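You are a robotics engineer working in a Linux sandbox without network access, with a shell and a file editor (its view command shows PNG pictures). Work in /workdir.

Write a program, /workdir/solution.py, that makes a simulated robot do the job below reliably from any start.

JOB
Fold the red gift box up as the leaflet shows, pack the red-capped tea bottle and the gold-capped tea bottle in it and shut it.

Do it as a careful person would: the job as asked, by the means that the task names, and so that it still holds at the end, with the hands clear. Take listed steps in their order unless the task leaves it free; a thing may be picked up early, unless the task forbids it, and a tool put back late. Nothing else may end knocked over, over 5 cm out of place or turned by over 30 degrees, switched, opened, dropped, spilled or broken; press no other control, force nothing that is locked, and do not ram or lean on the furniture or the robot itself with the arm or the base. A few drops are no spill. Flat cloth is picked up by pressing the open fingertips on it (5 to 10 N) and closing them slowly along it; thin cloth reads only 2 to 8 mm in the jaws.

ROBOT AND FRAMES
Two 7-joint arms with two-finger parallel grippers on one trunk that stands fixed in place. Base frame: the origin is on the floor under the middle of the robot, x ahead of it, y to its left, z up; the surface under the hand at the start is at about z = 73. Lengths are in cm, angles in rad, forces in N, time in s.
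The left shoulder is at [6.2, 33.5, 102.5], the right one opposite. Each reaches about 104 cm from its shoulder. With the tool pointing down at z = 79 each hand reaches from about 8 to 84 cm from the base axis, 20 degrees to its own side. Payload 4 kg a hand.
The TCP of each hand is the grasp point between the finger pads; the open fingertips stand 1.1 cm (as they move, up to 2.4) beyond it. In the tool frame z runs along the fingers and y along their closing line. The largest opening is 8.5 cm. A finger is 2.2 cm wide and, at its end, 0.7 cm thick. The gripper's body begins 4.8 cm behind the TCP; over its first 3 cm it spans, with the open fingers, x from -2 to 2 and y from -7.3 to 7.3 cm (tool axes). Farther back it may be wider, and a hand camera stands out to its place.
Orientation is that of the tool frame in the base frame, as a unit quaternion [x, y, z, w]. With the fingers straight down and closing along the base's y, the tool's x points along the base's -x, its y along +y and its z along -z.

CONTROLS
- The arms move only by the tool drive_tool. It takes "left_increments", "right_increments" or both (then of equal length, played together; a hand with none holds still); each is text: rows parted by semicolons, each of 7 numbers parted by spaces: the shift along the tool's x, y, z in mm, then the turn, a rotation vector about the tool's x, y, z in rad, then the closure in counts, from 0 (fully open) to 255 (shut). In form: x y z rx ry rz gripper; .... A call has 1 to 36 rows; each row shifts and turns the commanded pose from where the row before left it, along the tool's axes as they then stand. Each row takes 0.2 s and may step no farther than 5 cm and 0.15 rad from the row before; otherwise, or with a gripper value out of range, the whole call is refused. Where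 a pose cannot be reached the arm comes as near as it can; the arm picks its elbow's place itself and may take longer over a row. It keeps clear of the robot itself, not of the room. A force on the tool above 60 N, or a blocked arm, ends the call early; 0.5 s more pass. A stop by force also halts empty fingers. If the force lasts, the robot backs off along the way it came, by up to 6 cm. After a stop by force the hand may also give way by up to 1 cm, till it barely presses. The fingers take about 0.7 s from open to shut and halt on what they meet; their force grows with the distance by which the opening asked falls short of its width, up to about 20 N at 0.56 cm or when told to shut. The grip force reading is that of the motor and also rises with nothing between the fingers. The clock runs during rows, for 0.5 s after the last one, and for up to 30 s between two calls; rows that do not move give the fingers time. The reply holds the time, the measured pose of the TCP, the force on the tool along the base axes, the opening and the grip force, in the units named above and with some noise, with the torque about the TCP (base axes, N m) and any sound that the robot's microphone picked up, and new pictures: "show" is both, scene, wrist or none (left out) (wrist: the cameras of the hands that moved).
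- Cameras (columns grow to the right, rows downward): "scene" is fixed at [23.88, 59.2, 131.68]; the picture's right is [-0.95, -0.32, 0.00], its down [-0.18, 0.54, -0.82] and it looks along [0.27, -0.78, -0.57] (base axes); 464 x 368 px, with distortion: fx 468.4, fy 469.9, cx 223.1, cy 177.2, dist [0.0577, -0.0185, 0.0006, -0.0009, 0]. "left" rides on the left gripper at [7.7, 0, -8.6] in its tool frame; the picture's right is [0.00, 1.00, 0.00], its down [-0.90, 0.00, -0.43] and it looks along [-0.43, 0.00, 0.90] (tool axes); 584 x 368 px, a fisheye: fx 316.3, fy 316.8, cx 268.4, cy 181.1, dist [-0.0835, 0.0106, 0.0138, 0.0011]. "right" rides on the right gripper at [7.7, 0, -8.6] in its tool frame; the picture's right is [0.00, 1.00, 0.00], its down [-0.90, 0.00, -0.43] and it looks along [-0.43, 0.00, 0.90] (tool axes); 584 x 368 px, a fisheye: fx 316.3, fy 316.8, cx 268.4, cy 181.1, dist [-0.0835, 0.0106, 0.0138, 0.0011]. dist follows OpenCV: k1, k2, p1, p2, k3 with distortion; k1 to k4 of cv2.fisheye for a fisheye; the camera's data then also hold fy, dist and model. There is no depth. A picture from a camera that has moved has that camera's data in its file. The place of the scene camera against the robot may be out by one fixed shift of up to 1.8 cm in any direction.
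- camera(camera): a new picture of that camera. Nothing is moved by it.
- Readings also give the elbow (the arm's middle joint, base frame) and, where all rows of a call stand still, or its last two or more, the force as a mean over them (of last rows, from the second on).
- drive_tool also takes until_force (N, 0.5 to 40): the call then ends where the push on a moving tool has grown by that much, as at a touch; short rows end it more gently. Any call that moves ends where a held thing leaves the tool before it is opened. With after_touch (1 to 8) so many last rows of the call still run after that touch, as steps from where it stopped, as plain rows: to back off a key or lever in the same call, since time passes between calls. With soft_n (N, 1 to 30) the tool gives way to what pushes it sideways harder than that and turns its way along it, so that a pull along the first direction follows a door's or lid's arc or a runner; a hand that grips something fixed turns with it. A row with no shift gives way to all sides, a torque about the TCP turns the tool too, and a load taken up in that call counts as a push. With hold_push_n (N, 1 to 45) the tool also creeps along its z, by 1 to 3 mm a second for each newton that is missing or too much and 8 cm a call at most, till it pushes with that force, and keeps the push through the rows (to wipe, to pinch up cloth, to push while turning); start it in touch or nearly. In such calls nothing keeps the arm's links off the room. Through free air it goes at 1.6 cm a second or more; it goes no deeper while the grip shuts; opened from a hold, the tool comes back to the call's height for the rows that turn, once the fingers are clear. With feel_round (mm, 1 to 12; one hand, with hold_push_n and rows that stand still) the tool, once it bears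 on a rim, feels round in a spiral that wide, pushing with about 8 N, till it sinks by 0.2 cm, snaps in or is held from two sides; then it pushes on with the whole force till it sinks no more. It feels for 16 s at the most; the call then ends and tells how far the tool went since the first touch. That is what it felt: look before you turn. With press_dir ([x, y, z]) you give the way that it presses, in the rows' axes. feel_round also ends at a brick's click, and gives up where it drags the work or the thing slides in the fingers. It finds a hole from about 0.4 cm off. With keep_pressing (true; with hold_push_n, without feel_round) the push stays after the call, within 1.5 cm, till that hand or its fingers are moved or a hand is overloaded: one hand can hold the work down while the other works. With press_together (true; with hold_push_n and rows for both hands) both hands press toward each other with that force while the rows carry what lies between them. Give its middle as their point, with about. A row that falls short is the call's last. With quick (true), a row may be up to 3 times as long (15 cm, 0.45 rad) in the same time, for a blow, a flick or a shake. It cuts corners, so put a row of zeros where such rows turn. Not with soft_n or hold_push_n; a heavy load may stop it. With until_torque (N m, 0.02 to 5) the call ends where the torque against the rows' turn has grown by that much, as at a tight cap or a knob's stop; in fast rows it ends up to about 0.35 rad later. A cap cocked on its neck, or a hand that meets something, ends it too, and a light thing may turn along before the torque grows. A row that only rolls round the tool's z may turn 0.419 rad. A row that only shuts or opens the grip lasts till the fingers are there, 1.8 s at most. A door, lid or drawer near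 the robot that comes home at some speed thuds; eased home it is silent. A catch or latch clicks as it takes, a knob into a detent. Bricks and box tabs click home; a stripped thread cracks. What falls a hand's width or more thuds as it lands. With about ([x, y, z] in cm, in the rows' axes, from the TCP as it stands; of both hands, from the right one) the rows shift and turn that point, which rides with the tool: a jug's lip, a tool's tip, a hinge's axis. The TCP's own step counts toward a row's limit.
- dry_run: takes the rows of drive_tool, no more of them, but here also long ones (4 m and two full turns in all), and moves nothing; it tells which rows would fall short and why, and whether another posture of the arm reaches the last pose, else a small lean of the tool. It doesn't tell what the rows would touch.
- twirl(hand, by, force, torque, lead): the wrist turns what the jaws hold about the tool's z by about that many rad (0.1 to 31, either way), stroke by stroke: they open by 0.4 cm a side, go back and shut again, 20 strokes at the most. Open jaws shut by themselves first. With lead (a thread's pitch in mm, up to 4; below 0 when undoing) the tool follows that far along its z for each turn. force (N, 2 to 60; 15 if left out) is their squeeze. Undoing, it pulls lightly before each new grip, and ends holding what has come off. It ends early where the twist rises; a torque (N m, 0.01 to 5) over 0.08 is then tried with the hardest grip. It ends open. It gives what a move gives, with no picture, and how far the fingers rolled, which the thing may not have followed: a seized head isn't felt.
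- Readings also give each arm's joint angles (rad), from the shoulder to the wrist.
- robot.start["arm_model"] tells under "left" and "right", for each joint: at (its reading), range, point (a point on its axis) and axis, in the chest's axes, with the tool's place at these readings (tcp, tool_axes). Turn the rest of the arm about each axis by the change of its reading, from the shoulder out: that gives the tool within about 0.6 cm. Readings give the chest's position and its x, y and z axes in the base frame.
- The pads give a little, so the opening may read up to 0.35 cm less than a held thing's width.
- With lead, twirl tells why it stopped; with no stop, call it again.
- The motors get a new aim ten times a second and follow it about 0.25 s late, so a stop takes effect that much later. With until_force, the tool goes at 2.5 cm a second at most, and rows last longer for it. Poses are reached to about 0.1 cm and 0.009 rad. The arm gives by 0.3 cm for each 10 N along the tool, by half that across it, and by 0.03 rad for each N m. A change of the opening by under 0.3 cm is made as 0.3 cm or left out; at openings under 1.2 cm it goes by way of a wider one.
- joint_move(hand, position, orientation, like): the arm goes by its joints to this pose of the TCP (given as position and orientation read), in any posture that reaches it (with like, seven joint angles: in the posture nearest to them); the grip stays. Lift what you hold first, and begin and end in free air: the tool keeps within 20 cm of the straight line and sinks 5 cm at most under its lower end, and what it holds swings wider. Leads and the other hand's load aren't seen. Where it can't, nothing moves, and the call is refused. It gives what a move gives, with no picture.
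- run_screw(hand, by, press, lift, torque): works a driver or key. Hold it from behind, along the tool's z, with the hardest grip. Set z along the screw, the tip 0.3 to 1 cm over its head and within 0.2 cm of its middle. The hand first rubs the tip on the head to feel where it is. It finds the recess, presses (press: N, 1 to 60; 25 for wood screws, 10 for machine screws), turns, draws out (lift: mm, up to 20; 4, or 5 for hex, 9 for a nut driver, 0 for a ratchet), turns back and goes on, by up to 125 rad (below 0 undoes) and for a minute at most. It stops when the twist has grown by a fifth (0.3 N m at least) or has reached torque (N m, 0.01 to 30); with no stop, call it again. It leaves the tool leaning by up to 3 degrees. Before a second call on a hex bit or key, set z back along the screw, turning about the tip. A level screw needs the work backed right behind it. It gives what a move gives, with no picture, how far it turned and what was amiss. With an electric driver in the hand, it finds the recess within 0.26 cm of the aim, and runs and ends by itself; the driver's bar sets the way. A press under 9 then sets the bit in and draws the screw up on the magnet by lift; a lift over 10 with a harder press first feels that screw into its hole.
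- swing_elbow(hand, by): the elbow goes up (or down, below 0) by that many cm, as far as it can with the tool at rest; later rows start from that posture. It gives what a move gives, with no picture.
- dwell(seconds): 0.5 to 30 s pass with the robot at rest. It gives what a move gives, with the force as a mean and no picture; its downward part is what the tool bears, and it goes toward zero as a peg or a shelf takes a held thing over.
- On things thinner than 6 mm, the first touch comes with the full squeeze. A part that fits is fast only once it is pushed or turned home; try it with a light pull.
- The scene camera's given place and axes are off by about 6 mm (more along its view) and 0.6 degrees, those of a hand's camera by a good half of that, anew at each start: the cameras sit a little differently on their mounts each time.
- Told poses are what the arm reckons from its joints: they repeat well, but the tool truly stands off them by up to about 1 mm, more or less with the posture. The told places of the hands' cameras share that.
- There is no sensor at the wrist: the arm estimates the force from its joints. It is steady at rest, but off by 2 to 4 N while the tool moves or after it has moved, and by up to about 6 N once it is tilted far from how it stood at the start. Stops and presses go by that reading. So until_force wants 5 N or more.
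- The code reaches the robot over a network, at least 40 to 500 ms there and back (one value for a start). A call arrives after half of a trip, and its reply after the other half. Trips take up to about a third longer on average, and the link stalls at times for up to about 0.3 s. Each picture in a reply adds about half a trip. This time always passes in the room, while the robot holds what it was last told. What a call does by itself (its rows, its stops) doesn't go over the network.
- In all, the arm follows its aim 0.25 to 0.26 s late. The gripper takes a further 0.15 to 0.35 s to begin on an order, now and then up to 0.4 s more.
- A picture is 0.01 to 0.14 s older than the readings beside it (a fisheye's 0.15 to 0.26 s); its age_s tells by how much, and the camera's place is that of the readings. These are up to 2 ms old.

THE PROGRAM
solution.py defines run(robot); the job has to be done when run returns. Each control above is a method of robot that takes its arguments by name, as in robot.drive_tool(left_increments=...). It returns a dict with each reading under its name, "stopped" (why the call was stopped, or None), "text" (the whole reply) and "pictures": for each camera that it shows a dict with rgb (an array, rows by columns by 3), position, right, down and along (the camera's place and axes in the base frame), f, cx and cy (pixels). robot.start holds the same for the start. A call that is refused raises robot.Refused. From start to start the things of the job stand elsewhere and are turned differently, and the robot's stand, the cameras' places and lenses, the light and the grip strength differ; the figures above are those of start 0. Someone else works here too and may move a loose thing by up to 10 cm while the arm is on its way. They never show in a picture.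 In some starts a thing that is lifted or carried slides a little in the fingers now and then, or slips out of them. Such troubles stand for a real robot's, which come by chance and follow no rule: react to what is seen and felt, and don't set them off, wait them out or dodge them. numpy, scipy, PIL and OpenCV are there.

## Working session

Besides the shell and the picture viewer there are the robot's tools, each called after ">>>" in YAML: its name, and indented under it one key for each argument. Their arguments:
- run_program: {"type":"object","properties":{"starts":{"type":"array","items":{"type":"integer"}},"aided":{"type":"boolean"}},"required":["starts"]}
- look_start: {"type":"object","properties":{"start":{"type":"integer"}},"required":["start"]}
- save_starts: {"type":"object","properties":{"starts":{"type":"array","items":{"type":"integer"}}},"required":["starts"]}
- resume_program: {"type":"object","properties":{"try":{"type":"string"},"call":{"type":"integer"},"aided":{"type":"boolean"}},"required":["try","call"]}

Start 0 reads:
clock: 0.0
left_position: [45.34, 7.63, 104.61]
left_orientation: [0.0, 1.0, 0.002, 0.0]
left_contact_force: [0.0, 0.0, 0.0]
left_wrist_torque: [0.0, 0.0, 0.0]
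left_opening: 8.52
left_finger_force: 0.1
left_joint angles: [0.372, 0.41, -0.309, 1.36, 0.126, 1.393, 2.463]
left_elbow: [21.69, 27.51, 141.09]
right_position: [50.35, -37.36, 102.08]
right_orientation: [-0.001, 1.0, 0.0, 0.001]
right_contact_force: [0.0, 0.0, 0.0]
right_wrist_torque: [0.0, 0.0, 0.0]
right_opening: 8.52
right_finger_force: 0.1
right_joint angles: [0.499, 0.435, 0.902, 1.534, -0.347, 1.339, -2.704]
right_elbow: [22.29, -24.99, 140.4]
chest position: [0.0, -0.01, 102.47]
chest axes: [[1.0, 0.0, 0.0], [0.0, 1.0, 0.0], [0.0, 0.0, 1.0]]
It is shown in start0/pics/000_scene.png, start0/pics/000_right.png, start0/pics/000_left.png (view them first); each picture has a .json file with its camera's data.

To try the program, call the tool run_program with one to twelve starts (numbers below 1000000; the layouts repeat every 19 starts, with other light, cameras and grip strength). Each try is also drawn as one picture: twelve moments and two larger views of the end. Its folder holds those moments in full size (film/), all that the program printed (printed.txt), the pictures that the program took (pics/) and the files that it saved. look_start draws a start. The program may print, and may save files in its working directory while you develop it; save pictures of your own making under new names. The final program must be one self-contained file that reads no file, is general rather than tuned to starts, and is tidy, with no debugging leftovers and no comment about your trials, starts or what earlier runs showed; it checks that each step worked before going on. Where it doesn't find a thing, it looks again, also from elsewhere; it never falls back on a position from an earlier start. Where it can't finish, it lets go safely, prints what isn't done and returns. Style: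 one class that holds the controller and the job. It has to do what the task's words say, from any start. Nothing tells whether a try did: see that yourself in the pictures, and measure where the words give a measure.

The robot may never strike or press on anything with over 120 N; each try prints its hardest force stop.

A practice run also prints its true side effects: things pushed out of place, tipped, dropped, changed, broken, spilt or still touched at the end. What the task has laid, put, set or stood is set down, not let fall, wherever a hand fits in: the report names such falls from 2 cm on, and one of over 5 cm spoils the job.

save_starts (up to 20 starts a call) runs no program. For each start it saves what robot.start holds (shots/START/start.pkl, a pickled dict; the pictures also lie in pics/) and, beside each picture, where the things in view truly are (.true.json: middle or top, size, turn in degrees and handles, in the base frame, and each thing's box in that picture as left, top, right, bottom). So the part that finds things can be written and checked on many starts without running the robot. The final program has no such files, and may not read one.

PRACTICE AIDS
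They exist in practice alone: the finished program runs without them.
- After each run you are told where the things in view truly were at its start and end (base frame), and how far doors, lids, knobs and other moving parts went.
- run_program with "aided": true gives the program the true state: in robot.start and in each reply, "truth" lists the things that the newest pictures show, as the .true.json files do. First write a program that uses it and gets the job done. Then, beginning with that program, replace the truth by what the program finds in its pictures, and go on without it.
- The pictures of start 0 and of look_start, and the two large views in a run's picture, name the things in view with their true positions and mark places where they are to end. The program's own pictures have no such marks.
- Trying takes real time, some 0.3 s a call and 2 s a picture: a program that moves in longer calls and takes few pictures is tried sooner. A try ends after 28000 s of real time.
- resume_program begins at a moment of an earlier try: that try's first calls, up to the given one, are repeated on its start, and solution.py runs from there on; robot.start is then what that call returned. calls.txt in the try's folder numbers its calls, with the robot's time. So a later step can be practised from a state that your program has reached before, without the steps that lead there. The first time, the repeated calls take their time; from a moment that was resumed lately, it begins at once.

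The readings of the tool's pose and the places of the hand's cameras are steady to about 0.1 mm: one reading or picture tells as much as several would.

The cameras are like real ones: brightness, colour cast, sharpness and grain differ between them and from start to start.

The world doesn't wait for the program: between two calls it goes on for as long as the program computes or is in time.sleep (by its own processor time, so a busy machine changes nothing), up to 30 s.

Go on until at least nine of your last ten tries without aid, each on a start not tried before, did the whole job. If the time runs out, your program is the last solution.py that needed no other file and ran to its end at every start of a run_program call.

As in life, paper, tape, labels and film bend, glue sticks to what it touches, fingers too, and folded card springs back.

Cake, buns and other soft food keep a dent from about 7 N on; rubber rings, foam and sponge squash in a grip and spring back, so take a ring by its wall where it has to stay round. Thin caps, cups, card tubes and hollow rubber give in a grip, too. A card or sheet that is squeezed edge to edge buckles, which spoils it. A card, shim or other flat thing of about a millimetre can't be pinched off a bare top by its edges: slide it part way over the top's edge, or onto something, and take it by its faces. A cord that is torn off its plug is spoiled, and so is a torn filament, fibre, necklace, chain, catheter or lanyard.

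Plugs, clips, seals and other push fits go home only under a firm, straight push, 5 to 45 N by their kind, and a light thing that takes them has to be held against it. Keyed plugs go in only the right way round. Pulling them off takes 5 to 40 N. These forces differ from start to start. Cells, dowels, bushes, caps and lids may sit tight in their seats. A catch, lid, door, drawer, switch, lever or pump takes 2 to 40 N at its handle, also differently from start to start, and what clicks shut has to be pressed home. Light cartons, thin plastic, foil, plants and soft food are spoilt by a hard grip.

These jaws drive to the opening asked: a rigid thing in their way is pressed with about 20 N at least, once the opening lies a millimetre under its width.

```bash
cd /workdir; ls -laR . | head -50; cat start0/pics/*.json; nproc; free -g
```

```text
.:
total 16
drwxr-xr-x  4 agent agent 4096 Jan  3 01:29 .
drwxr-xr-x 22 root  root  4096 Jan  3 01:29 ..
drwxr-xr-x  2 agent agent 4096 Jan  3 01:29 pics
drwxr-xr-x  3 agent agent 4096 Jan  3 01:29 start0

./pics:
total 8
drwxr-xr-x 2 agent agent 4096 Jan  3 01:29 .
drwxr-xr-x 4 agent agent 4096 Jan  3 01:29 ..

./start0:
total 12
drwxr-xr-x 3 agent agent 4096 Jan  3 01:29 .
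drwxr-xr-x 4 agent agent 4096 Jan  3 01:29 ..
drwxr-xr-x 2 agent agent 4096 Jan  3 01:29 pics

./start0/pics:
total 856
drwxr-xr-x 2 agent agent   4096 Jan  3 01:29 .
drwxr-xr-x 3 agent agent   4096 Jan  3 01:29 ..
-rw-r--r-- 1 agent agent    268 Jan  1  1970 000_left.json
-rw-r--r-- 1 agent agent 292637 Jan  1  1970 000_left.png
-rw-r--r-- 1 agent agent    272 Jan  1  1970 000_right.json
-rw-r--r-- 1 agent agent 298284 Jan  1  1970 000_right.png
-rw-r--r-- 1 agent agent    273 Jan  1  1970 000_scene.json
-rw-r--r-- 1 agent agent 261730 Jan  1  1970 000_scene.png
{"position": [37.55, 7.57, 113.11], "right": [0.0007, 1.0, 0.0025], "down": [0.9025, -0.0017, 0.4308], "along": [0.4308, 0.0019, -0.9025], "f": 316.3, "cx": 268.4, "cy": 181.1, "fy": 316.8, "dist": [-0.0835, 0.0106, 0.0138, 0.0011], "model": "fisheye", "age_s": 0.201}{"position": [42.73, -37.35, 110.63], "right": [-0.0001, 1.0, -0.0004], "down": [0.9018, 0.0002, 0.4321], "along": [0.4321, -0.0004, -0.9018], "f": 316.3, "cx": 268.4, "cy": 181.1, "fy": 316.8, "dist": [-0.0835, 0.0106, 0.0138, 0.0011], "model": "fisheye", "age_s": 0.242}{"position": [23.88, 59.2, 131.68], "right": [-0.9459, -0.3244, 0.0], "down": [-0.1834, 0.535, -0.8247], "along": [0.2675, -0.7801, -0.5655], "f": 468.4, "cx": 223.1, "cy": 177.2, "fy": 469.9, "dist": [0.0577, -0.0185, 0.0006, -0.0009, 0], "model": "radial", "age_s": 0.09}2
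               total        used        free      shared  buff/cache   available
Mem:               3           0           3           0           0           3
Swap:              0           0           0
```

View /workdir/start0/pics/000_scene.png

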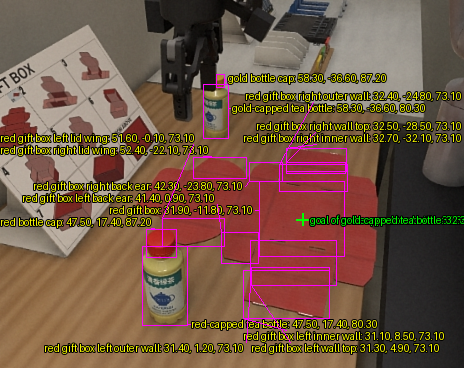

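View /workdir/start0/pics/000_right.png

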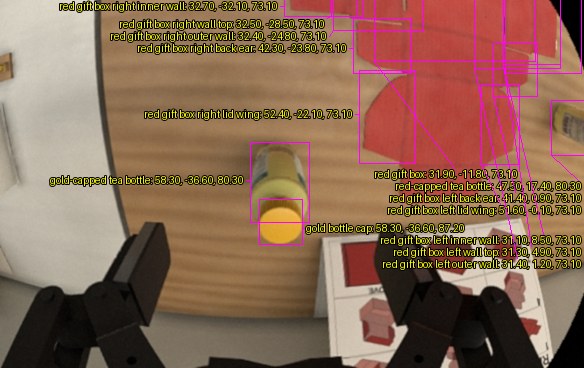

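View /workdir/start0/pics/000_left.png

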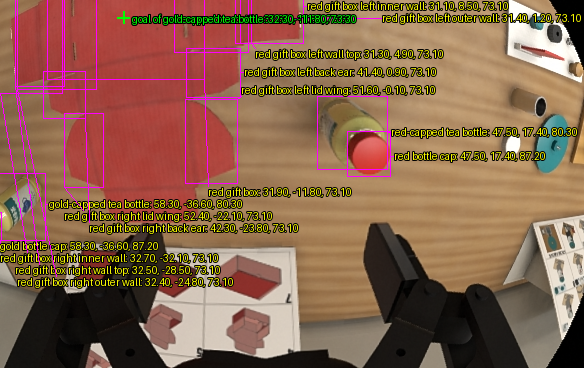

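>>> save_starts:
  starts: [0,1,2,3,4,5,6,7,8,9,10,11,12,13,14,15,16,17,18]

```text
shots/0: start.pkl, pics/000_scene.true.json, pics/000_right.true.json, pics/000_left.true.json
shots/1: start.pkl, pics/000_scene.true.json, pics/000_right.true.json, pics/000_left.true.json
shots/2: start.pkl, pics/000_scene.true.json, pics/000_right.true.json, pics/000_left.true.json
shots/3: start.pkl, pics/000_scene.true.json, pics/000_right.true.json, pics/000_left.true.json
shots/4: start.pkl, pics/000_scene.true.json, pics/000_right.true.json, pics/000_left.true.json
shots/5: start.pkl, pics/000_scene.true.json, pics/000_right.true.json, pics/000_left.true.json
shots/6: start.pkl, pics/000_scene.true.json, pics/000_right.true.json, pics/000_left.true.json
shots/7: start.pkl, pics/000_scene.true.json, pics/000_right.true.json, pics/000_left.true.json
shots/8: start.pkl, pics/000_scene.true.json, pics/000_right.true.json, pics/000_left.true.json
shots/9: start.pkl, pics/000_scene.true.json, pics/000_right.true.json, pics/000_left.true.json
shots/10: start.pkl, pics/000_scene.true.json, pics/000_right.true.json, pics/000_left.true.json
shots/11: start.pkl, pics/000_scene.true.json, pics/000_right.true.json, pics/000_left.true.json
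shots/12: start.pkl, pics/000_scene.true.json, pics/000_right.true.json, pics/000_left.true.json
shots/13: start.pkl, pics/000_scene.true.json, pics/000_right.true.json, pics/000_left.true.json
shots/14: start.pkl, pics/000_scene.true.json, pics/000_right.true.json, pics/000_left.true.json
shots/15: start.pkl, pics/000_scene.true.json, pics/000_right.true.json, pics/000_left.true.json
shots/16: start.pkl, pics/000_scene.true.json, pics/000_right.true.json, pics/000_left.true.json
shots/17: start.pkl, pics/000_scene.true.json, pics/000_right.true.json, pics/000_left.true.json
shots/18: start.pkl, pics/000_scene.true.json, pics/000_right.true.json, pics/000_left.true.json
```

```bash
cd /workdir; ls -R shots/0; cat shots/0/pics/000_scene.true.json; python3 -c "
import pickle
s=pickle.load(open('shots/0/start.pkl','rb'))
for k,v in s.items():
    if k=='pictures':
        for c,p in v.items(): print(c,{a:(b if a!='rgb' else b.shape) for a,b in p.items()})
    else: print(k,repr(v))
"; pip list 2>/dev/null
```

```text
shots/0:
pics
start.pkl

shots/0/pics:
000_left.json
000_left.png
000_left.true.json
000_right.json
000_right.png
000_right.true.json
000_scene.json
000_scene.png
000_scene.true.json
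{"time_s": 0.0, "things": [{"name": "red gift box", "centre": [31.9, -11.8, 73.1], "size": [19.2, 13.4, 0.3], "yaw": -88.0, "tilt": 0, "foot_top_z": [73.0, 73.3], "box": [259, 181, 344, 256]}, {"name": "red-capped tea bottle", "centre": [47.5, 17.4, 80.3], "size": [5.8, 5.6, 14.6], "yaw": -165.0, "tilt": 0, "foot_top_z": [73.0, 87.6], "box": [142, 246, 187, 325]}, {"name": "red gift box inside", "top": [32.3, -11.8, 73.3], "size": [14.8, 10.7], "yaw": -88.0}, {"name": "gold-capped tea bottle", "centre": [58.3, -36.6, 80.3], "size": [5.8, 5.6, 14.6], "yaw": 162.0, "tilt": 0, "foot_top_z": [73.0, 87.6], "box": [203, 84, 228, 138]}, {"name": "gold bottle cap", "centre": [58.3, -36.6, 87.2], "size": [4.0, 3.9, 1.6], "yaw": 162.0, "tilt": 0, "foot_top_z": [86.3, 88.0], "box": [216, 74, 224, 87]}, {"name": "red bottle cap", "centre": [47.5, 17.4, 87.2], "size": [4.0, 3.9, 1.6], "yaw": -165.0, "tilt": 0, "foot_top_z": [86.3, 88.0], "box": [146, 229, 176, 257]}, {"name": "red gift box left back ear", "centre": [41.4, 0.9, 73.1], "handles": [[40.9, 3.3, 73.1]], "moves": "turns", "axis": [1.0, 0.04, 0.0], "pivot": [41.7, -2.2, 73.1], "now": 0.0, "shut_open": [90.0, 0.0], "box": [221, 232, 258, 263]}, {"name": "red gift box right lid wing", "centre": [52.4, -22.1, 73.1], "handles": [[53.9, -24.5, 73.1]], "moves": "turns", "axis": [-1.0, -0.04, 0.0], "pivot": [52.0, -19.6, 73.1], "now": 0.0, "shut_open": [90.0, 0.0], "box": [193, 157, 246, 178]}, {"name": "red gift box right back ear", "centre": [42.3, -23.8, 73.1], "handles": [[42.0, -26.2, 73.1]], "moves": "turns", "axis": [-1.0, -0.04, 0.0], "pivot": [42.4, -20.7, 73.1], "now": 0.0, "shut_open": [90.0, 0.0], "box": [249, 162, 282, 181]}, {"name": "red gift box left lid wing", "centre": [51.6, -0.1, 73.1], "handles": [[52.9, 2.5,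 73.1]], "moves": "turns", "axis": [1.0, 0.04, 0.0], "pivot": [51.4, -2.6, 73.1], "now": 0.0, "shut_open": [90.0, 0.0], "box": [162, 218, 224, 246]}, {"name": "red gift box right inner wall", "centre": [32.7, -32.1, 73.1], "handles": [[32.8, -34.6, 73.1]], "moves": "turns", "axis": [-1.0, -0.04, 0.0], "pivot": [32.5, -28.8, 73.1], "now": 0.0, "shut_open": [90.0, 0.0], "box": [286, 148, 346, 171]}, {"name": "red gift box left inner wall", "centre": [31.1, 8.5, 73.1], "handles": [[31.1, 11.0, 73.1]], "moves": "turns", "axis": [1.0, 0.04, 0.0], "pivot": [31.3, 5.2, 73.1], "now": 0.0, "shut_open": [90.0, 0.0], "box": [243, 270, 329, 318]}, {"name": "red gift box left wall top", "centre": [31.3, 4.9, 73.1], "moves": "turns", "axis": [1.0, 0.04, 0.0], "pivot": [31.3, 4.5, 73.1], "now": 0.0, "shut_open": [90.0, 0.0], "box": [251, 267, 329, 285]}, {"name": "red gift box left outer wall", "centre": [31.4, 1.2, 73.1], "moves": "turns", "axis": [1.0, 0.04, 0.0], "pivot": [31.5, -2.2, 73.1], "now": 0.0, "shut_open": [90.0, 0.0], "box": [250, 240, 336, 285]}, {"name": "red gift box right wall top", "centre": [32.5, -28.5, 73.1], "moves": "turns", "axis": [-1.0, -0.04, 0.0], "pivot": [32.5, -28.1, 73.1], "now": 0.0, "shut_open": [90.0, 0.0], "box": [286, 162, 345, 173]}, {"name": "red gift box right outer wall", "centre": [32.4, -24.8, 73.1], "moves": "turns", "axis": [-1.0, -0.04, 0.0], "pivot": [32.3, -21.4, 73.1], "now": 0.0, "shut_open": [90.0, 0.0], "box": [279, 164, 347, 191]}]}stopped None
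text 'clock: 0.0\nleft_position: [45.34, 7.63, 104.61]\nleft_orientation: [0.0, 1.0, 0.002, 0.0]\nleft_contact_force: [0.0, 0.0, 0.0]\nleft_wrist_torque: [0.0, 0.0, 0.0]\nleft_opening: 8.52\nleft_finger_force: 0.1\nleft_joint angles: [0.372, 0.41, -0.309, 1.36, 0.126, 1.393, 2.463]\nleft_elbow: [21.69, 27.51, 141.09]\nright_position: [50.35, -37.36, 102.08]\nright_orientation: [-0.001, 1.0, 0.0, 0.001]\nright_contact_force: [0.0, 0.0, 0.0]\nright_wrist_torque: [0.0, 0.0, 0.0]\nright_opening: 8.52\nright_finger_force: 0.1\nright_joint angles: [0.499, 0.435, 0.902, 1.534, -0.347, 1.339, -2.704]\nright_elbow: [22.29, -24.99, 140.4]\nchest position: [0.0, -0.01, 102.47]\nchest axes: [[1.0, 0.0, 0.0], [0.0, 1.0, 0.0], [0.0, 0.0, 1.0]]'
clock 0.0
left_position [45.34, 7.63, 104.61]
left_orientation [0.0, 1.0, 0.002, 0.0]
left_contact_force [0.0, 0.0, 0.0]
left_wrist_torque [0.0, 0.0, 0.0]
left_opening 8.52
left_finger_force 0.1
left_joint angles [0.372, 0.41, -0.309, 1.36, 0.126, 1.393, 2.463]
left_elbow [21.69, 27.51, 141.09]
right_position [50.35, -37.36, 102.08]
right_orientation [-0.001, 1.0, 0.0, 0.001]
right_contact_force [0.0, 0.0, 0.0]
right_wrist_torque [0.0, 0.0, 0.0]
right_opening 8.52
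right_finger_force 0.1
right_joint angles [0.499, 0.435, 0.902, 1.534, -0.347, 1.339, -2.704]
right_elbow [22.29, -24.99, 140.4]
chest position [0.0, -0.01, 102.47]
chest axes [[1.0, 0.0, 0.0], [0.0, 1.0, 0.0], [0.0, 0.0, 1.0]]
scene {'position': array([ 23.88,  59.2 , 131.68]), 'right': array([-0.9459, -0.3244,  0.    ]), 'down': array([-0.1834,  0.535 , -0.8247]), 'along': array([ 0.2675, -0.7801, -0.5655]), 'f': 468.4, 'cx': 223.1, 'cy': 177.2, 'fy': 469.9, 'dist': array([ 0.0577, -0.0185,  0.0006, -0.0009,  0.    ]), 'model': 'radial', 'age_s': 0.09, 'rgb': (368, 464, 3)}
right {'position': array([ 42.73, -37.35, 110.63]), 'right': array([-1.e-04,  1.e+00, -4.e-04]), 'down': array([9.018e-01, 2.000e-04, 4.321e-01]), 'along': array([ 4.321e-01, -4.000e-04, -9.018e-01]), 'f': 316.3, 'cx': 268.4, 'cy': 181.1, 'fy': 316.8, 'dist': array([-0.0835,  0.0106,  0.0138,  0.0011]), 'model': 'fisheye', 'age_s': 0.242, 'rgb': (368, 584, 3)}
left {'position': array([ 37.55,   7.57, 113.11]), 'right': array([7.0e-04, 1.0e+00, 2.5e-03]), 'down': array([ 0.9025, -0.0017,  0.4308]), 'along': array([ 0.4308,  0.0019, -0.9025]), 'f': 316.3, 'cx': 268.4, 'cy': 181.1, 'fy': 316.8, 'dist': array([-0.0835,  0.0106,  0.0138,  0.0011]), 'model': 'fisheye', 'age_s': 0.201, 'rgb': (368, 584, 3)}
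arm_model {'left': {'at': [0.37228, 0.41068, -0.30857, 1.35944, 0.12549, 1.39225, 2.46179], 'range': [[-3.05433, 3.05433], [-2.19911, 2.19911], [-3.05433, 3.05433], [0.03491, 2.53073], [-3.05433, 3.05433], [-2.04204, 2.04204], [-3.05433, 3.05433]], 'point': [[6.0, 33.0, -12.84], [6.2, 33.5, 0.0], [14.25, 31.04, 19.29], [21.69, 27.48, 38.66], [37.26, 14.11, 34.99], [45.36, 7.55, 33.09], [45.34, 7.58, 16.34]], 'axis': [[0.0, 0.0, -1.0], [0.3637, 0.9315, 0.0], [0.3719, -0.1452, 0.9169], [0.6059, 0.7862, -0.1212], [0.7656, -0.6177, -0.1795], [0.6282, 0.778, 0.002], [-0.0002, 0.0027, -1.0]], 'slides': [False, False, False, False, False, False, False], 'tcp': [45.34, 7.62, 2.14], 'tool_axes': [[-1.0, -0.0005, 0.0002], [-0.0005, 1.0, 0.0027], [-0.0002, 0.0027, -1.0]]}, 'right': {'at': [0.49829, 0.43494, 0.90146, 1.53502, -0.3468, 1.33832, -2.70282], 'range': [[-3.05433, 3.05433], [-2.19911, 2.19911], [-3.05433, 3.05433], [0.03491, 2.53073], [-3.05433, 3.05433], [-2.04204, 2.04204], [-3.05433, 3.05433]], 'point': [[6.0, -33.0, -12.84], [6.26, -33.47, 0.0], [14.35, -29.79, 19.08], [22.35, -24.99, 37.95], [40.93, -33.03, 32.97], [50.28, -37.38, 30.54], [50.32, -37.37, 13.8]], 'axis': [[0.0, 0.0, 1.0], [-0.478, 0.8784, 0.0], [-0.3701, -0.2014, -0.9069], [0.3282, 0.8849, -0.3305], [-0.8818, 0.4125, 0.2288], [0.4238, 0.9058, 0.0003], [-0.0017, 0.0004, 1.0]], 'slides': [False, False, False, False, False, False, False], 'tcp': [50.34, -37.38, -0.41], 'tool_axes': [[-1.0, -0.0012, -0.0017], [-0.0012, 1.0, -0.0004], [0.0017, -0.0004, -1.0]]}}
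```

```bash
cd /workdir; python3 -c "
import json,glob
for s in range(19):
    th={}
    for c in ['scene','left','right']:
        for t in json.load(open(f'shots/{s}/pics/000_{c}.true.json'))['things']: th[t['name']]=t
    print(s,[ (n,t.get('centre'),t.get('size'),t.get('yaw')) for n,t in th.items() if 'size' in t and 'bottle cap' not in n])
"
python3 -c "
from PIL import Image
ims=[Image.open(f'/workdir/shots/{s}/pics/000_scene.png') for s in range(19)]
print([i.size for i in ims])
W=Image.new('RGB',(464*4,368*3))
for k,i in enumerate(ims[:12]): W.paste(i,((k%4)*464,(k//4)*368))
W.save('/workdir/pics/m1.png')
W=Image.new('RGB',(464*4,368*2))
for k,i in enumerate(ims[12:]): W.paste(i,((k%4)*464,(k//4)*368))
W.save('/workdir/pics/m2.png')
"; python3 -c "import mujoco"; python3 --version; python3 -c "import cv2,scipy,numpy;print(cv2.__version__,scipy.__version__,numpy.__version__)"; python3 -c "import matplotlib"
```

```text
0 [('red gift box', [31.9, -11.8, 73.1], [19.2, 13.4, 0.3], -88.0), ('red-capped tea bottle', [47.5, 17.4, 80.3], [5.8, 5.6, 14.6], -165.0), ('red gift box inside', None, [14.8, 10.7], -88.0), ('gold-capped tea bottle', [58.3, -36.6, 80.3], [5.8, 5.6, 14.6], 162.0)]
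1 [('red gift box', [48.9, 3.2, 73.1], [19.2, 13.4, 0.3], -178.0), ('red-capped tea bottle', [57.6, 35.8, 80.3], [5.8, 5.6, 14.6], 145.0), ('red gift box inside', None, [14.8, 10.7], -178.0), ('gold-capped tea bottle', [52.3, -40.4, 80.3], [5.8, 5.6, 14.6], 162.0)]
2 [('red gift box', [46.3, 5.5, 73.1], [19.2, 13.4, 0.3], -88.0), ('red-capped tea bottle', [64.8, 30.3, 80.3], [5.8, 5.6, 14.6], 122.0), ('red gift box inside', None, [14.8, 10.7], -88.0), ('gold-capped tea bottle', [43.6, -25.8, 80.3], [5.8, 5.6, 14.6], -37.0), ('red tasting sign', [42.0, 67.0, 77.4], [6.0, 0.4, 7.2], -90.0), ('tap button', [36.5, 68.7, 74.8], [2.5, 2.5, 2.0], -90.0), ('tap collar', [36.8, 75.0, 74.5], [3.5, 3.5, 1.5], -90.0), ('drying board', [39.0, 75.5, 74.2], [27.0, 10.0, 2.4], -90.0), ('ice tube', [51.0, 66.5, 76.3], [3.6, 3.6, 6.6], -90.0), ('tap plunger', [36.8, 86.5, 76.7], [1.6, 1.6, 5.8], -90.0), ('ice tube cap', [59.5, 66.5, 73.8], [4.3, 4.3, 1.6], -90.0)]
3 [('red gift box', [44.4, 3.2, 73.1], [19.2, 13.4, 0.3], -121.0), ('red-capped tea bottle', [58.1, 43.1, 80.3], [5.8, 5.6, 14.6], -9.0), ('red gift box inside', None, [14.8, 10.7], -121.0), ('gold-capped tea bottle', [65.6, -23.6, 80.3], [5.8, 5.6, 14.6], -139.0), ('yellow lane tag', [50.5, -67.7, 75.7], [5.8, 0.7, 3.8], -90.0), ('tag rack', [50.5, -76.5, 73.9], [25.0, 4.4, 1.8], -90.0), ('ice tube', [51.0, 66.5, 76.3], [3.6, 3.6, 6.6], -90.0), ('red tasting sign', [42.0, 67.0, 77.4], [6.0, 0.4, 7.2], -90.0)]
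4 [('red gift box', [49.6, -1.2, 73.1], [19.2, 13.4, 0.3], -45.0), ('red-capped tea bottle', [39.3, 37.4, 80.3], [5.8, 5.6, 14.6], 105.0), ('red gift box inside', None, [14.8, 10.7], -45.0), ('gold-capped tea bottle', [48.9, -31.0, 80.3], [5.8, 5.6, 14.6], -44.0)]
5 [('red gift box', [44.6, -0.3, 73.1], [19.2, 13.4, 0.3], -62.0), ('red-capped tea bottle', [37.5, 29.9, 80.3], [5.8, 5.6, 14.6], -120.0), ('red gift box inside', None, [14.8, 10.7], -62.0), ('gold-capped tea bottle', [44.8, -33.6, 80.3], [5.8, 5.6, 14.6], 114.0)]
6 [('red gift box', [38.4, -10.1, 73.1], [19.2, 13.4, 0.3], -91.0), ('red-capped tea bottle', [50.7, 30.4, 80.3], [5.8, 5.6, 14.6], -56.0), ('red gift box inside', None, [14.8, 10.7], -91.0), ('gold-capped tea bottle', [49.0, -41.9, 80.3], [5.8, 5.6, 14.6], 115.0)]
7 [('red gift box', [44.2, 6.6, 73.1], [19.2, 13.4, 0.3], -89.0), ('red-capped tea bottle', [60.7, 25.6, 80.3], [5.8, 5.6, 14.6], 123.0), ('red gift box inside', None, [14.8, 10.7], -89.0), ('gold-capped tea bottle', [71.3, -30.5, 80.3], [5.8, 5.6, 14.6], 16.0)]
8 [('red gift box', [40.4, 4.7, 73.1], [19.2, 13.4, 0.3], -124.0), ('red-capped tea bottle', [49.7, 31.6, 80.3], [5.8, 5.6, 14.6], -123.0), ('red gift box inside', None, [14.8, 10.7], -124.0), ('gold-capped tea bottle', [38.1, -32.8, 80.3], [5.8, 5.6, 14.6], 96.0)]
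9 [('red gift box', [42.7, 0.8, 73.1], [19.2, 13.4, 0.3], -85.0), ('red-capped tea bottle', [49.4, 37.6, 80.3], [5.8, 5.6, 14.6], -170.0), ('red gift box inside', None, [14.8, 10.7], -85.0), ('gold-capped tea bottle', [70.6, -25.3, 80.3], [5.8, 5.6, 14.6], -93.0), ('yellow lane tag', [50.5, -72.7, 75.7], [5.8, 0.7, 3.8], -90.0), ('tag rack', [50.5, -81.5, 73.9], [25.0, 4.4, 1.8], -90.0)]
10 [('red gift box', [50.4, 1.8, 73.1], [19.2, 13.4, 0.3], -123.0), ('red-capped tea bottle', [41.1, 30.9, 80.3], [5.8, 5.6, 14.6], 153.0), ('red gift box inside', None, [14.8, 10.7], -123.0), ('gold-capped tea bottle', [62.4, -30.9, 80.3], [5.8, 5.6, 14.6], 143.0)]
11 [('red gift box', [49.8, -4.0, 73.1], [19.2, 13.4, 0.3], -116.0), ('red-capped tea bottle', [54.5, 37.9, 80.3], [5.8, 5.6, 14.6], 107.0), ('red gift box inside', None, [14.8, 10.7], -116.0), ('gold-capped tea bottle', [73.8, -32.0, 80.3], [5.8, 5.6, 14.6], -179.0), ('yellow lane tag', [55.5, -72.7, 75.7], [5.8, 0.7, 3.8], -90.0), ('tag rack', [55.5, -81.5, 73.9], [25.0, 4.4, 1.8], -90.0)]
12 [('red gift box', [41.5, 5.2, 73.1], [19.2, 13.4, 0.3], -87.0), ('red-capped tea bottle', [52.2, 29.7, 80.3], [5.8, 5.6, 14.6], 90.0), ('red gift box inside', None, [14.8, 10.7], -87.0), ('gold-capped tea bottle', [59.8, -26.5, 80.3], [5.8, 5.6, 14.6], 177.0)]
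13 [('red gift box', [51.6, -1.8, 73.1], [19.2, 13.4, 0.3], -124.0), ('red-capped tea bottle', [73.8, 23.2, 80.3], [5.8, 5.6, 14.6], -74.0), ('red gift box inside', None, [14.8, 10.7], -124.0), ('gold-capped tea bottle', [68.3, -30.6, 80.3], [5.8, 5.6, 14.6], 96.0), ('red tasting sign', [47.0, 57.0, 77.4], [6.0, 0.4, 7.2], -90.0), ('ice tube', [56.0, 56.5, 76.3], [3.6, 3.6, 6.6], -90.0)]
14 [('red gift box', [49.0, 5.0, 73.1], [19.2, 13.4, 0.3], 148.0), ('red-capped tea bottle', [53.8, 32.3, 80.3], [5.8, 5.6, 14.6], -15.0), ('red gift box inside', None, [14.8, 10.7], 148.0), ('gold-capped tea bottle', [36.7, -30.5, 80.3], [5.8, 5.6, 14.6], -108.0)]
15 [('red gift box', [49.3, -1.0, 73.1], [19.2, 13.4, 0.3], -120.0), ('red-capped tea bottle', [52.1, 32.2, 80.3], [5.8, 5.6, 14.6], 71.0), ('red gift box inside', None, [14.8, 10.7], -120.0), ('gold-capped tea bottle', [56.6, -32.2, 80.3], [5.8, 5.6, 14.6], 78.0)]
16 [('red gift box', [40.5, -5.6, 73.1], [19.2, 13.4, 0.3], -78.0), ('red-capped tea bottle', [35.8, 27.6, 80.3], [5.8, 5.6, 14.6], 14.0), ('red gift box inside', None, [14.8, 10.7], -78.0), ('gold-capped tea bottle', [52.8, -43.7, 80.3], [5.8, 5.6, 14.6], 90.0)]
17 [('red gift box', [42.8, -6.0, 73.1], [19.2, 13.4, 0.3], -62.0), ('red-capped tea bottle', [42.8, 32.6, 80.3], [5.8, 5.6, 14.6], -109.0), ('red gift box inside', None, [14.8, 10.7], -62.0), ('gold-capped tea bottle', [54.8, -36.3, 80.3], [5.8, 5.6, 14.6], 125.0)]
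18 [('red gift box', [43.7, 0.8, 73.1], [19.2, 13.4, 0.3], -102.0), ('red-capped tea bottle', [46.2, 36.8, 80.3], [5.8, 5.6, 14.6], 89.0), ('red gift box inside', None, [14.8, 10.7], -102.0), ('gold-capped tea bottle', [38.7, -36.0, 80.3], [5.8, 5.6, 14.6], 55.0)]
[(464, 368), (464, 368), (464, 368), (464, 368), (464, 368), (464, 368), (464, 368), (464, 368), (464, 368), (464, 368), (464, 368), (464, 368), (464, 368), (464, 368), (464, 368), (464, 368), (464, 368), (464, 368), (464, 368)]
Python 3.13.15
4.12.0 1.16.1 2.3.5Traceback (most recent call last):
  File "<string>", line 1, in <module>
    import matplotlib
ModuleNotFoundError: No module named 'matplotlib'
```

View /workdir/pics/m1.png

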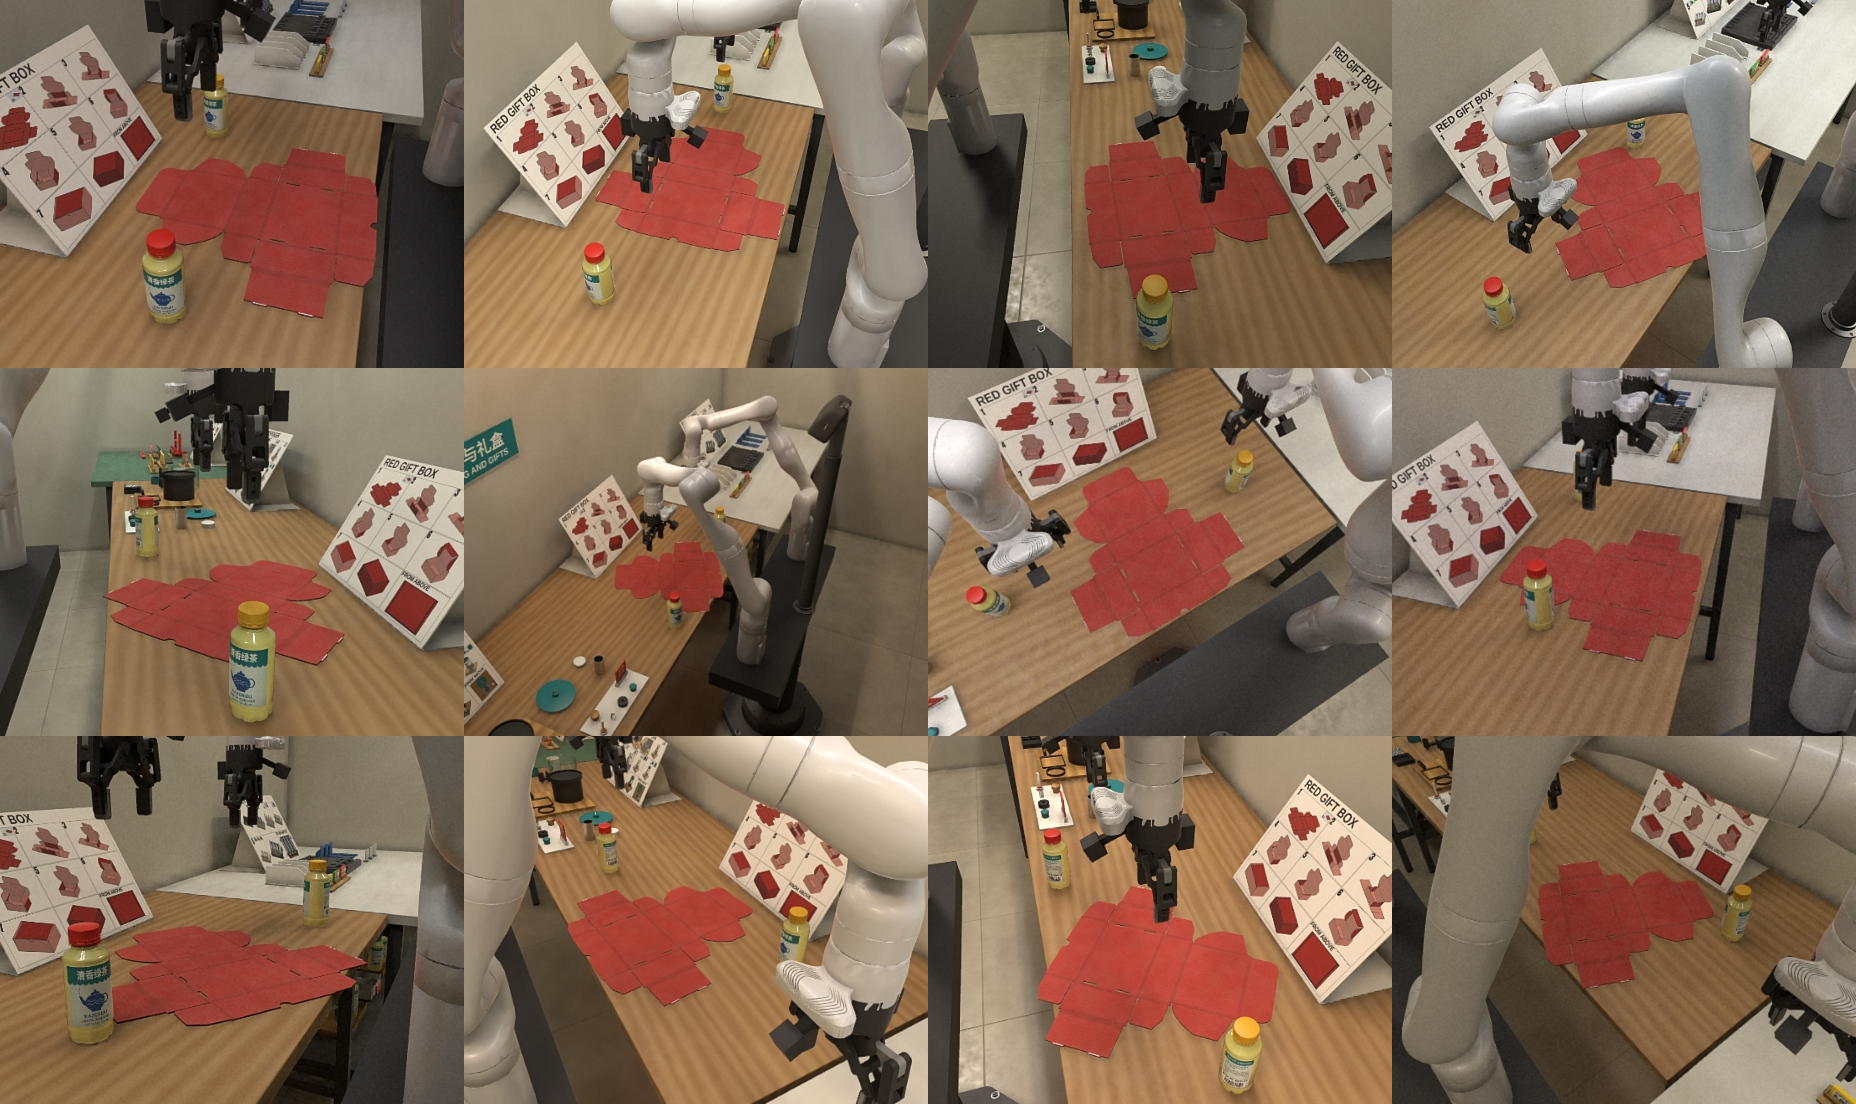

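View /workdir/pics/m2.png

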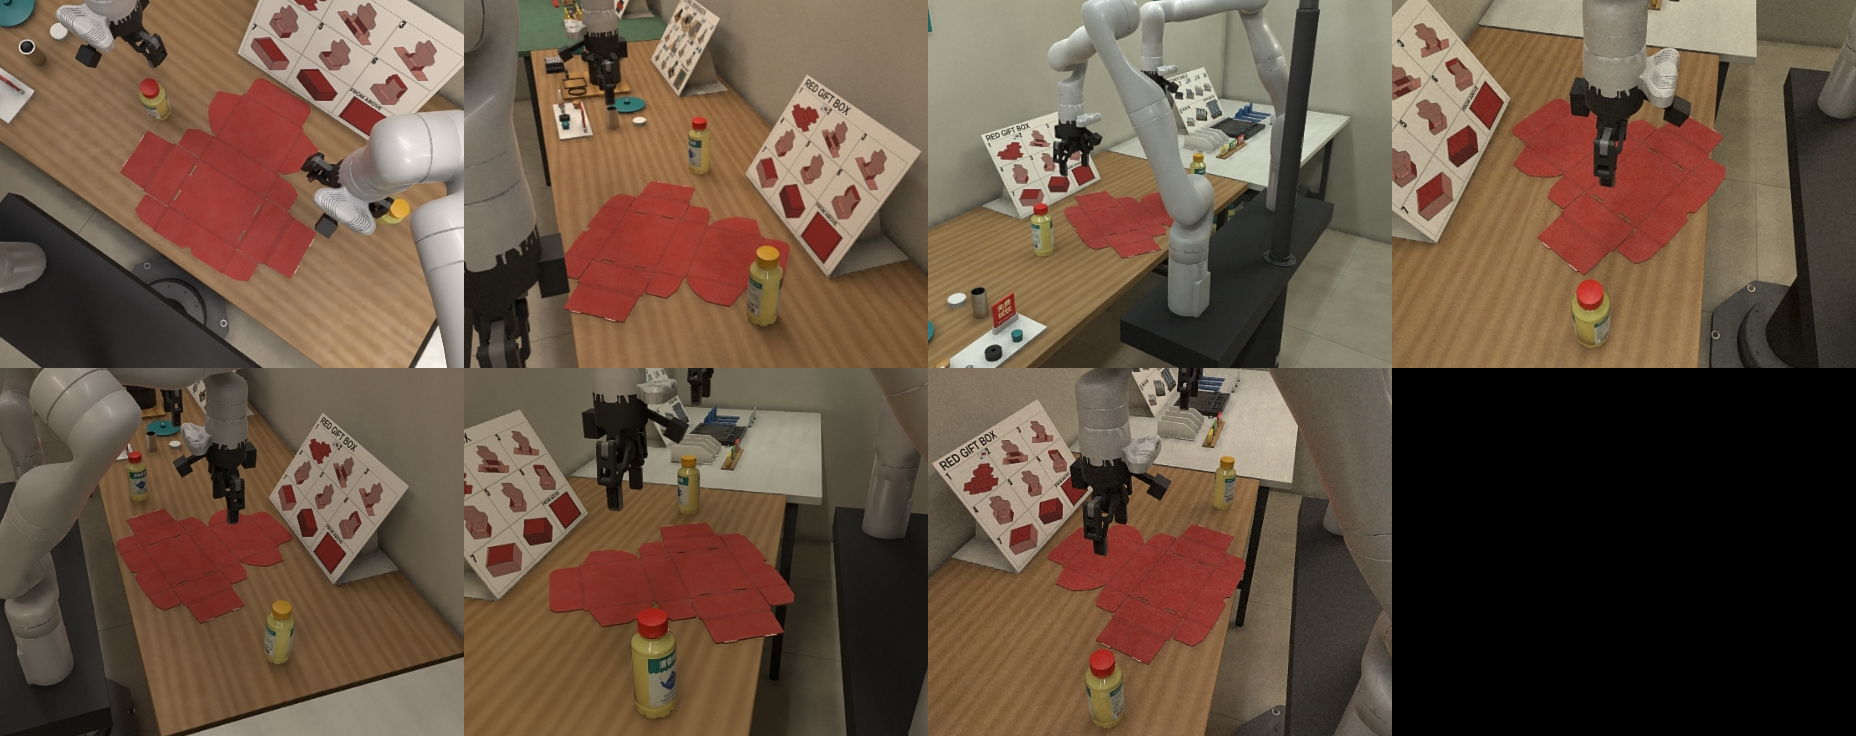

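```bash
cd /workdir; python3 -c "
from PIL import Image
for cam in ['left','right']:
  ims=[Image.open(f'/workdir/shots/{s}/pics/000_{cam}.png') for s in range(19)]
  print([i.size for i in ims])
  W=Image.new('RGB',(584*3,368*4))
  for k,i in enumerate(ims[:12]): W.paste(i,((k%3)*584,(k//3)*368))
  W.save(f'/workdir/pics/m_{cam}.png')
"
```

```text
[(584, 368), (584, 368), (584, 368), (584, 368), (584, 368), (584, 368), (584, 368), (584, 368), (584, 368), (584, 368), (584, 368), (584, 368), (584, 368), (584, 368), (584, 368), (584, 368), (584, 368), (584, 368), (584, 368)]
[(584, 368), (584, 368), (584, 368), (584, 368), (584, 368), (584, 368), (584, 368), (584, 368), (584, 368), (584, 368), (584, 368), (584, 368), (584, 368), (584, 368), (584, 368), (584, 368), (584, 368), (584, 368), (584, 368)]
```

View /workdir/pics/m_left.png

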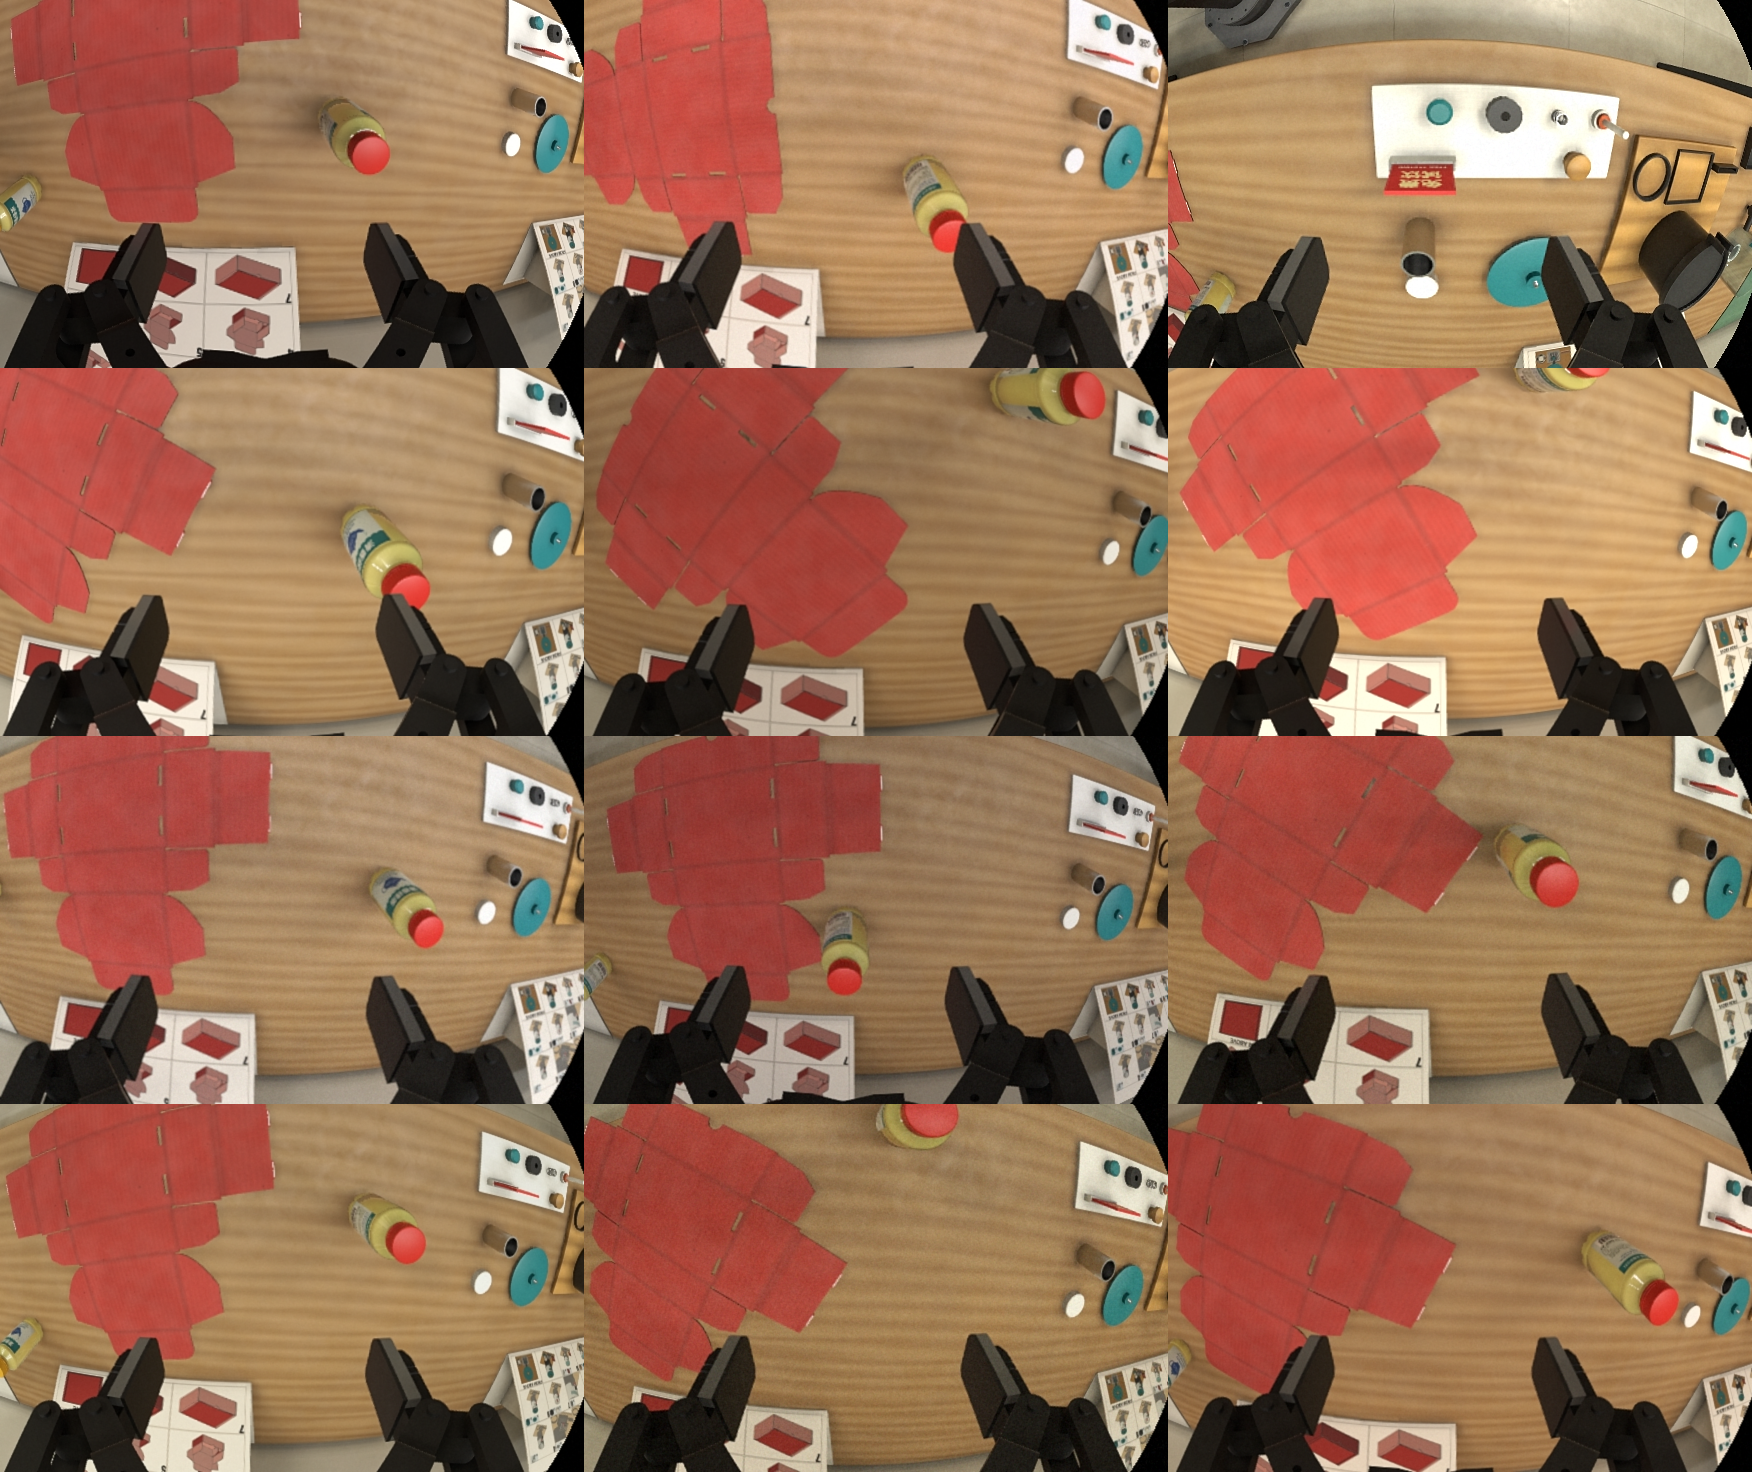

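```bash
mkdir -p /workdir/dev; cd /workdir; cat > dev/cam.py <<'E'
import numpy as np, cv2, json, pickle
from PIL import Image
def load(path):
    c=json.load(open(path.replace('.png','.json')))
    c={k:(np.array(v,float) if isinstance(v,list) else v) for k,v in c.items()}
    c['rgb']=np.array(Image.open(path).convert('RGB'))
    return c
def project(c,P):
    P=np.asarray(P,float); d=P-c['position']
    x=d@c['right']; y=d@c['down']; z=d@c['along']
    k=c['dist']
    if c['model']=='fisheye':
        r=np.hypot(x,y); th=np.arctan2(r,z); t2=th*th
        td=th*(1+t2*(k[0]+t2*(k[1]+t2*(k[2]+t2*k[3]))))
        s=td/np.maximum(r,1e-9); u=x*s; v=y*s
    else:
        z=np.maximum(z,1e-3); a=x/z;b=y/z;r2=a*a+b*b; g=1+r2*(k[0]+r2*(k[1]+r2*k[4]))
        u=a*g+2*k[2]*a*b+k[3]*(r2+2*a*a); v=b*g+k[2]*(r2+2*b*b)+2*k[3]*a*b
    return np.stack([c['cx']+c['f']*u,c['cy']+c['fy']*v],-1)
def ray(c,uv):
    uv=np.asarray(uv,float).reshape(-1,1,2)
    K=np.array([[c['f'],0,c['cx']],[0,c['fy'],c['cy']],[0,0,1]])
    if c['model']=='fisheye': n=cv2.fisheye.undistortPoints(uv,K,np.array(c['dist'],float))
    else: n=cv2.undistortPoints(uv,K,np.array(c['dist'],float))
    n=n.reshape(-1,2)
    d=n[:,:1]*c['right']+n[:,1:]*c['down']+c['along']
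    return d/np.linalg.norm(d,axis=1,keepdims=True)
def onz(c,uv,z):
    d=ray(c,uv); t=(z-c['position'][2])/d[:,2]
    return c['position']+d*t[:,None]
def ortho(c,o,ex,ey,w,h,res):
    """image whose columns run along ex and rows along ey, centred on o"""
    a=(np.arange(int(w*res))+.5)/res-w/2; b=(np.arange(int(h*res))+.5)/res-h/2
    P=np.asarray(o,float)+a[None,:,None]*np.asarray(ex,float)+b[:,None,None]*np.asarray(ey,float)
    uv=project(c,P).astype(np.float32)
    return cv2.remap(c['rgb'],uv[...,0],uv[...,1],cv2.INTER_CUBIC)
E
python3 - <<'E'
import sys; sys.path.insert(0,'dev')
from cam import *
c=load('shots/0/pics/000_scene.png')
print(onz(c,[[68,255],[160,140],[383,113],[345,367]],73))
c=load('shots/0/pics/000_left.png')
print(onz(c,[[72,243],[296,247]],73))
for s in range(19):
    ims=[]
    for cam in ['scene']:
        c=load(f'shots/{s}/pics/000_{cam}.png')
        im=ortho(c,[55,0,73],[0,-1,0],[-1,0,0],120,90,3.6)
        Image.fromarray(im).save(f'pics/o{s}.png')
W=Image.new('RGB',(432*4,324*5))
for k in range(19): W.paste(Image.open(f'pics/o{k}.png'),((k%4)*432,(k//4)*324))
W.save('pics/m1.png')
E
rm pics/o*.png
```

```text
[[ 69.75659041  10.15496294  73.        ]
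 [ 71.8758835  -32.14151058  73.        ]
 [ 20.19298894 -65.38203122  73.        ]
 [ 20.65981409  16.55147887  73.        ]]
[[ 69.93125686 -30.51764235  73.        ]
 [ 68.35793053  12.05745869  73.        ]]
```

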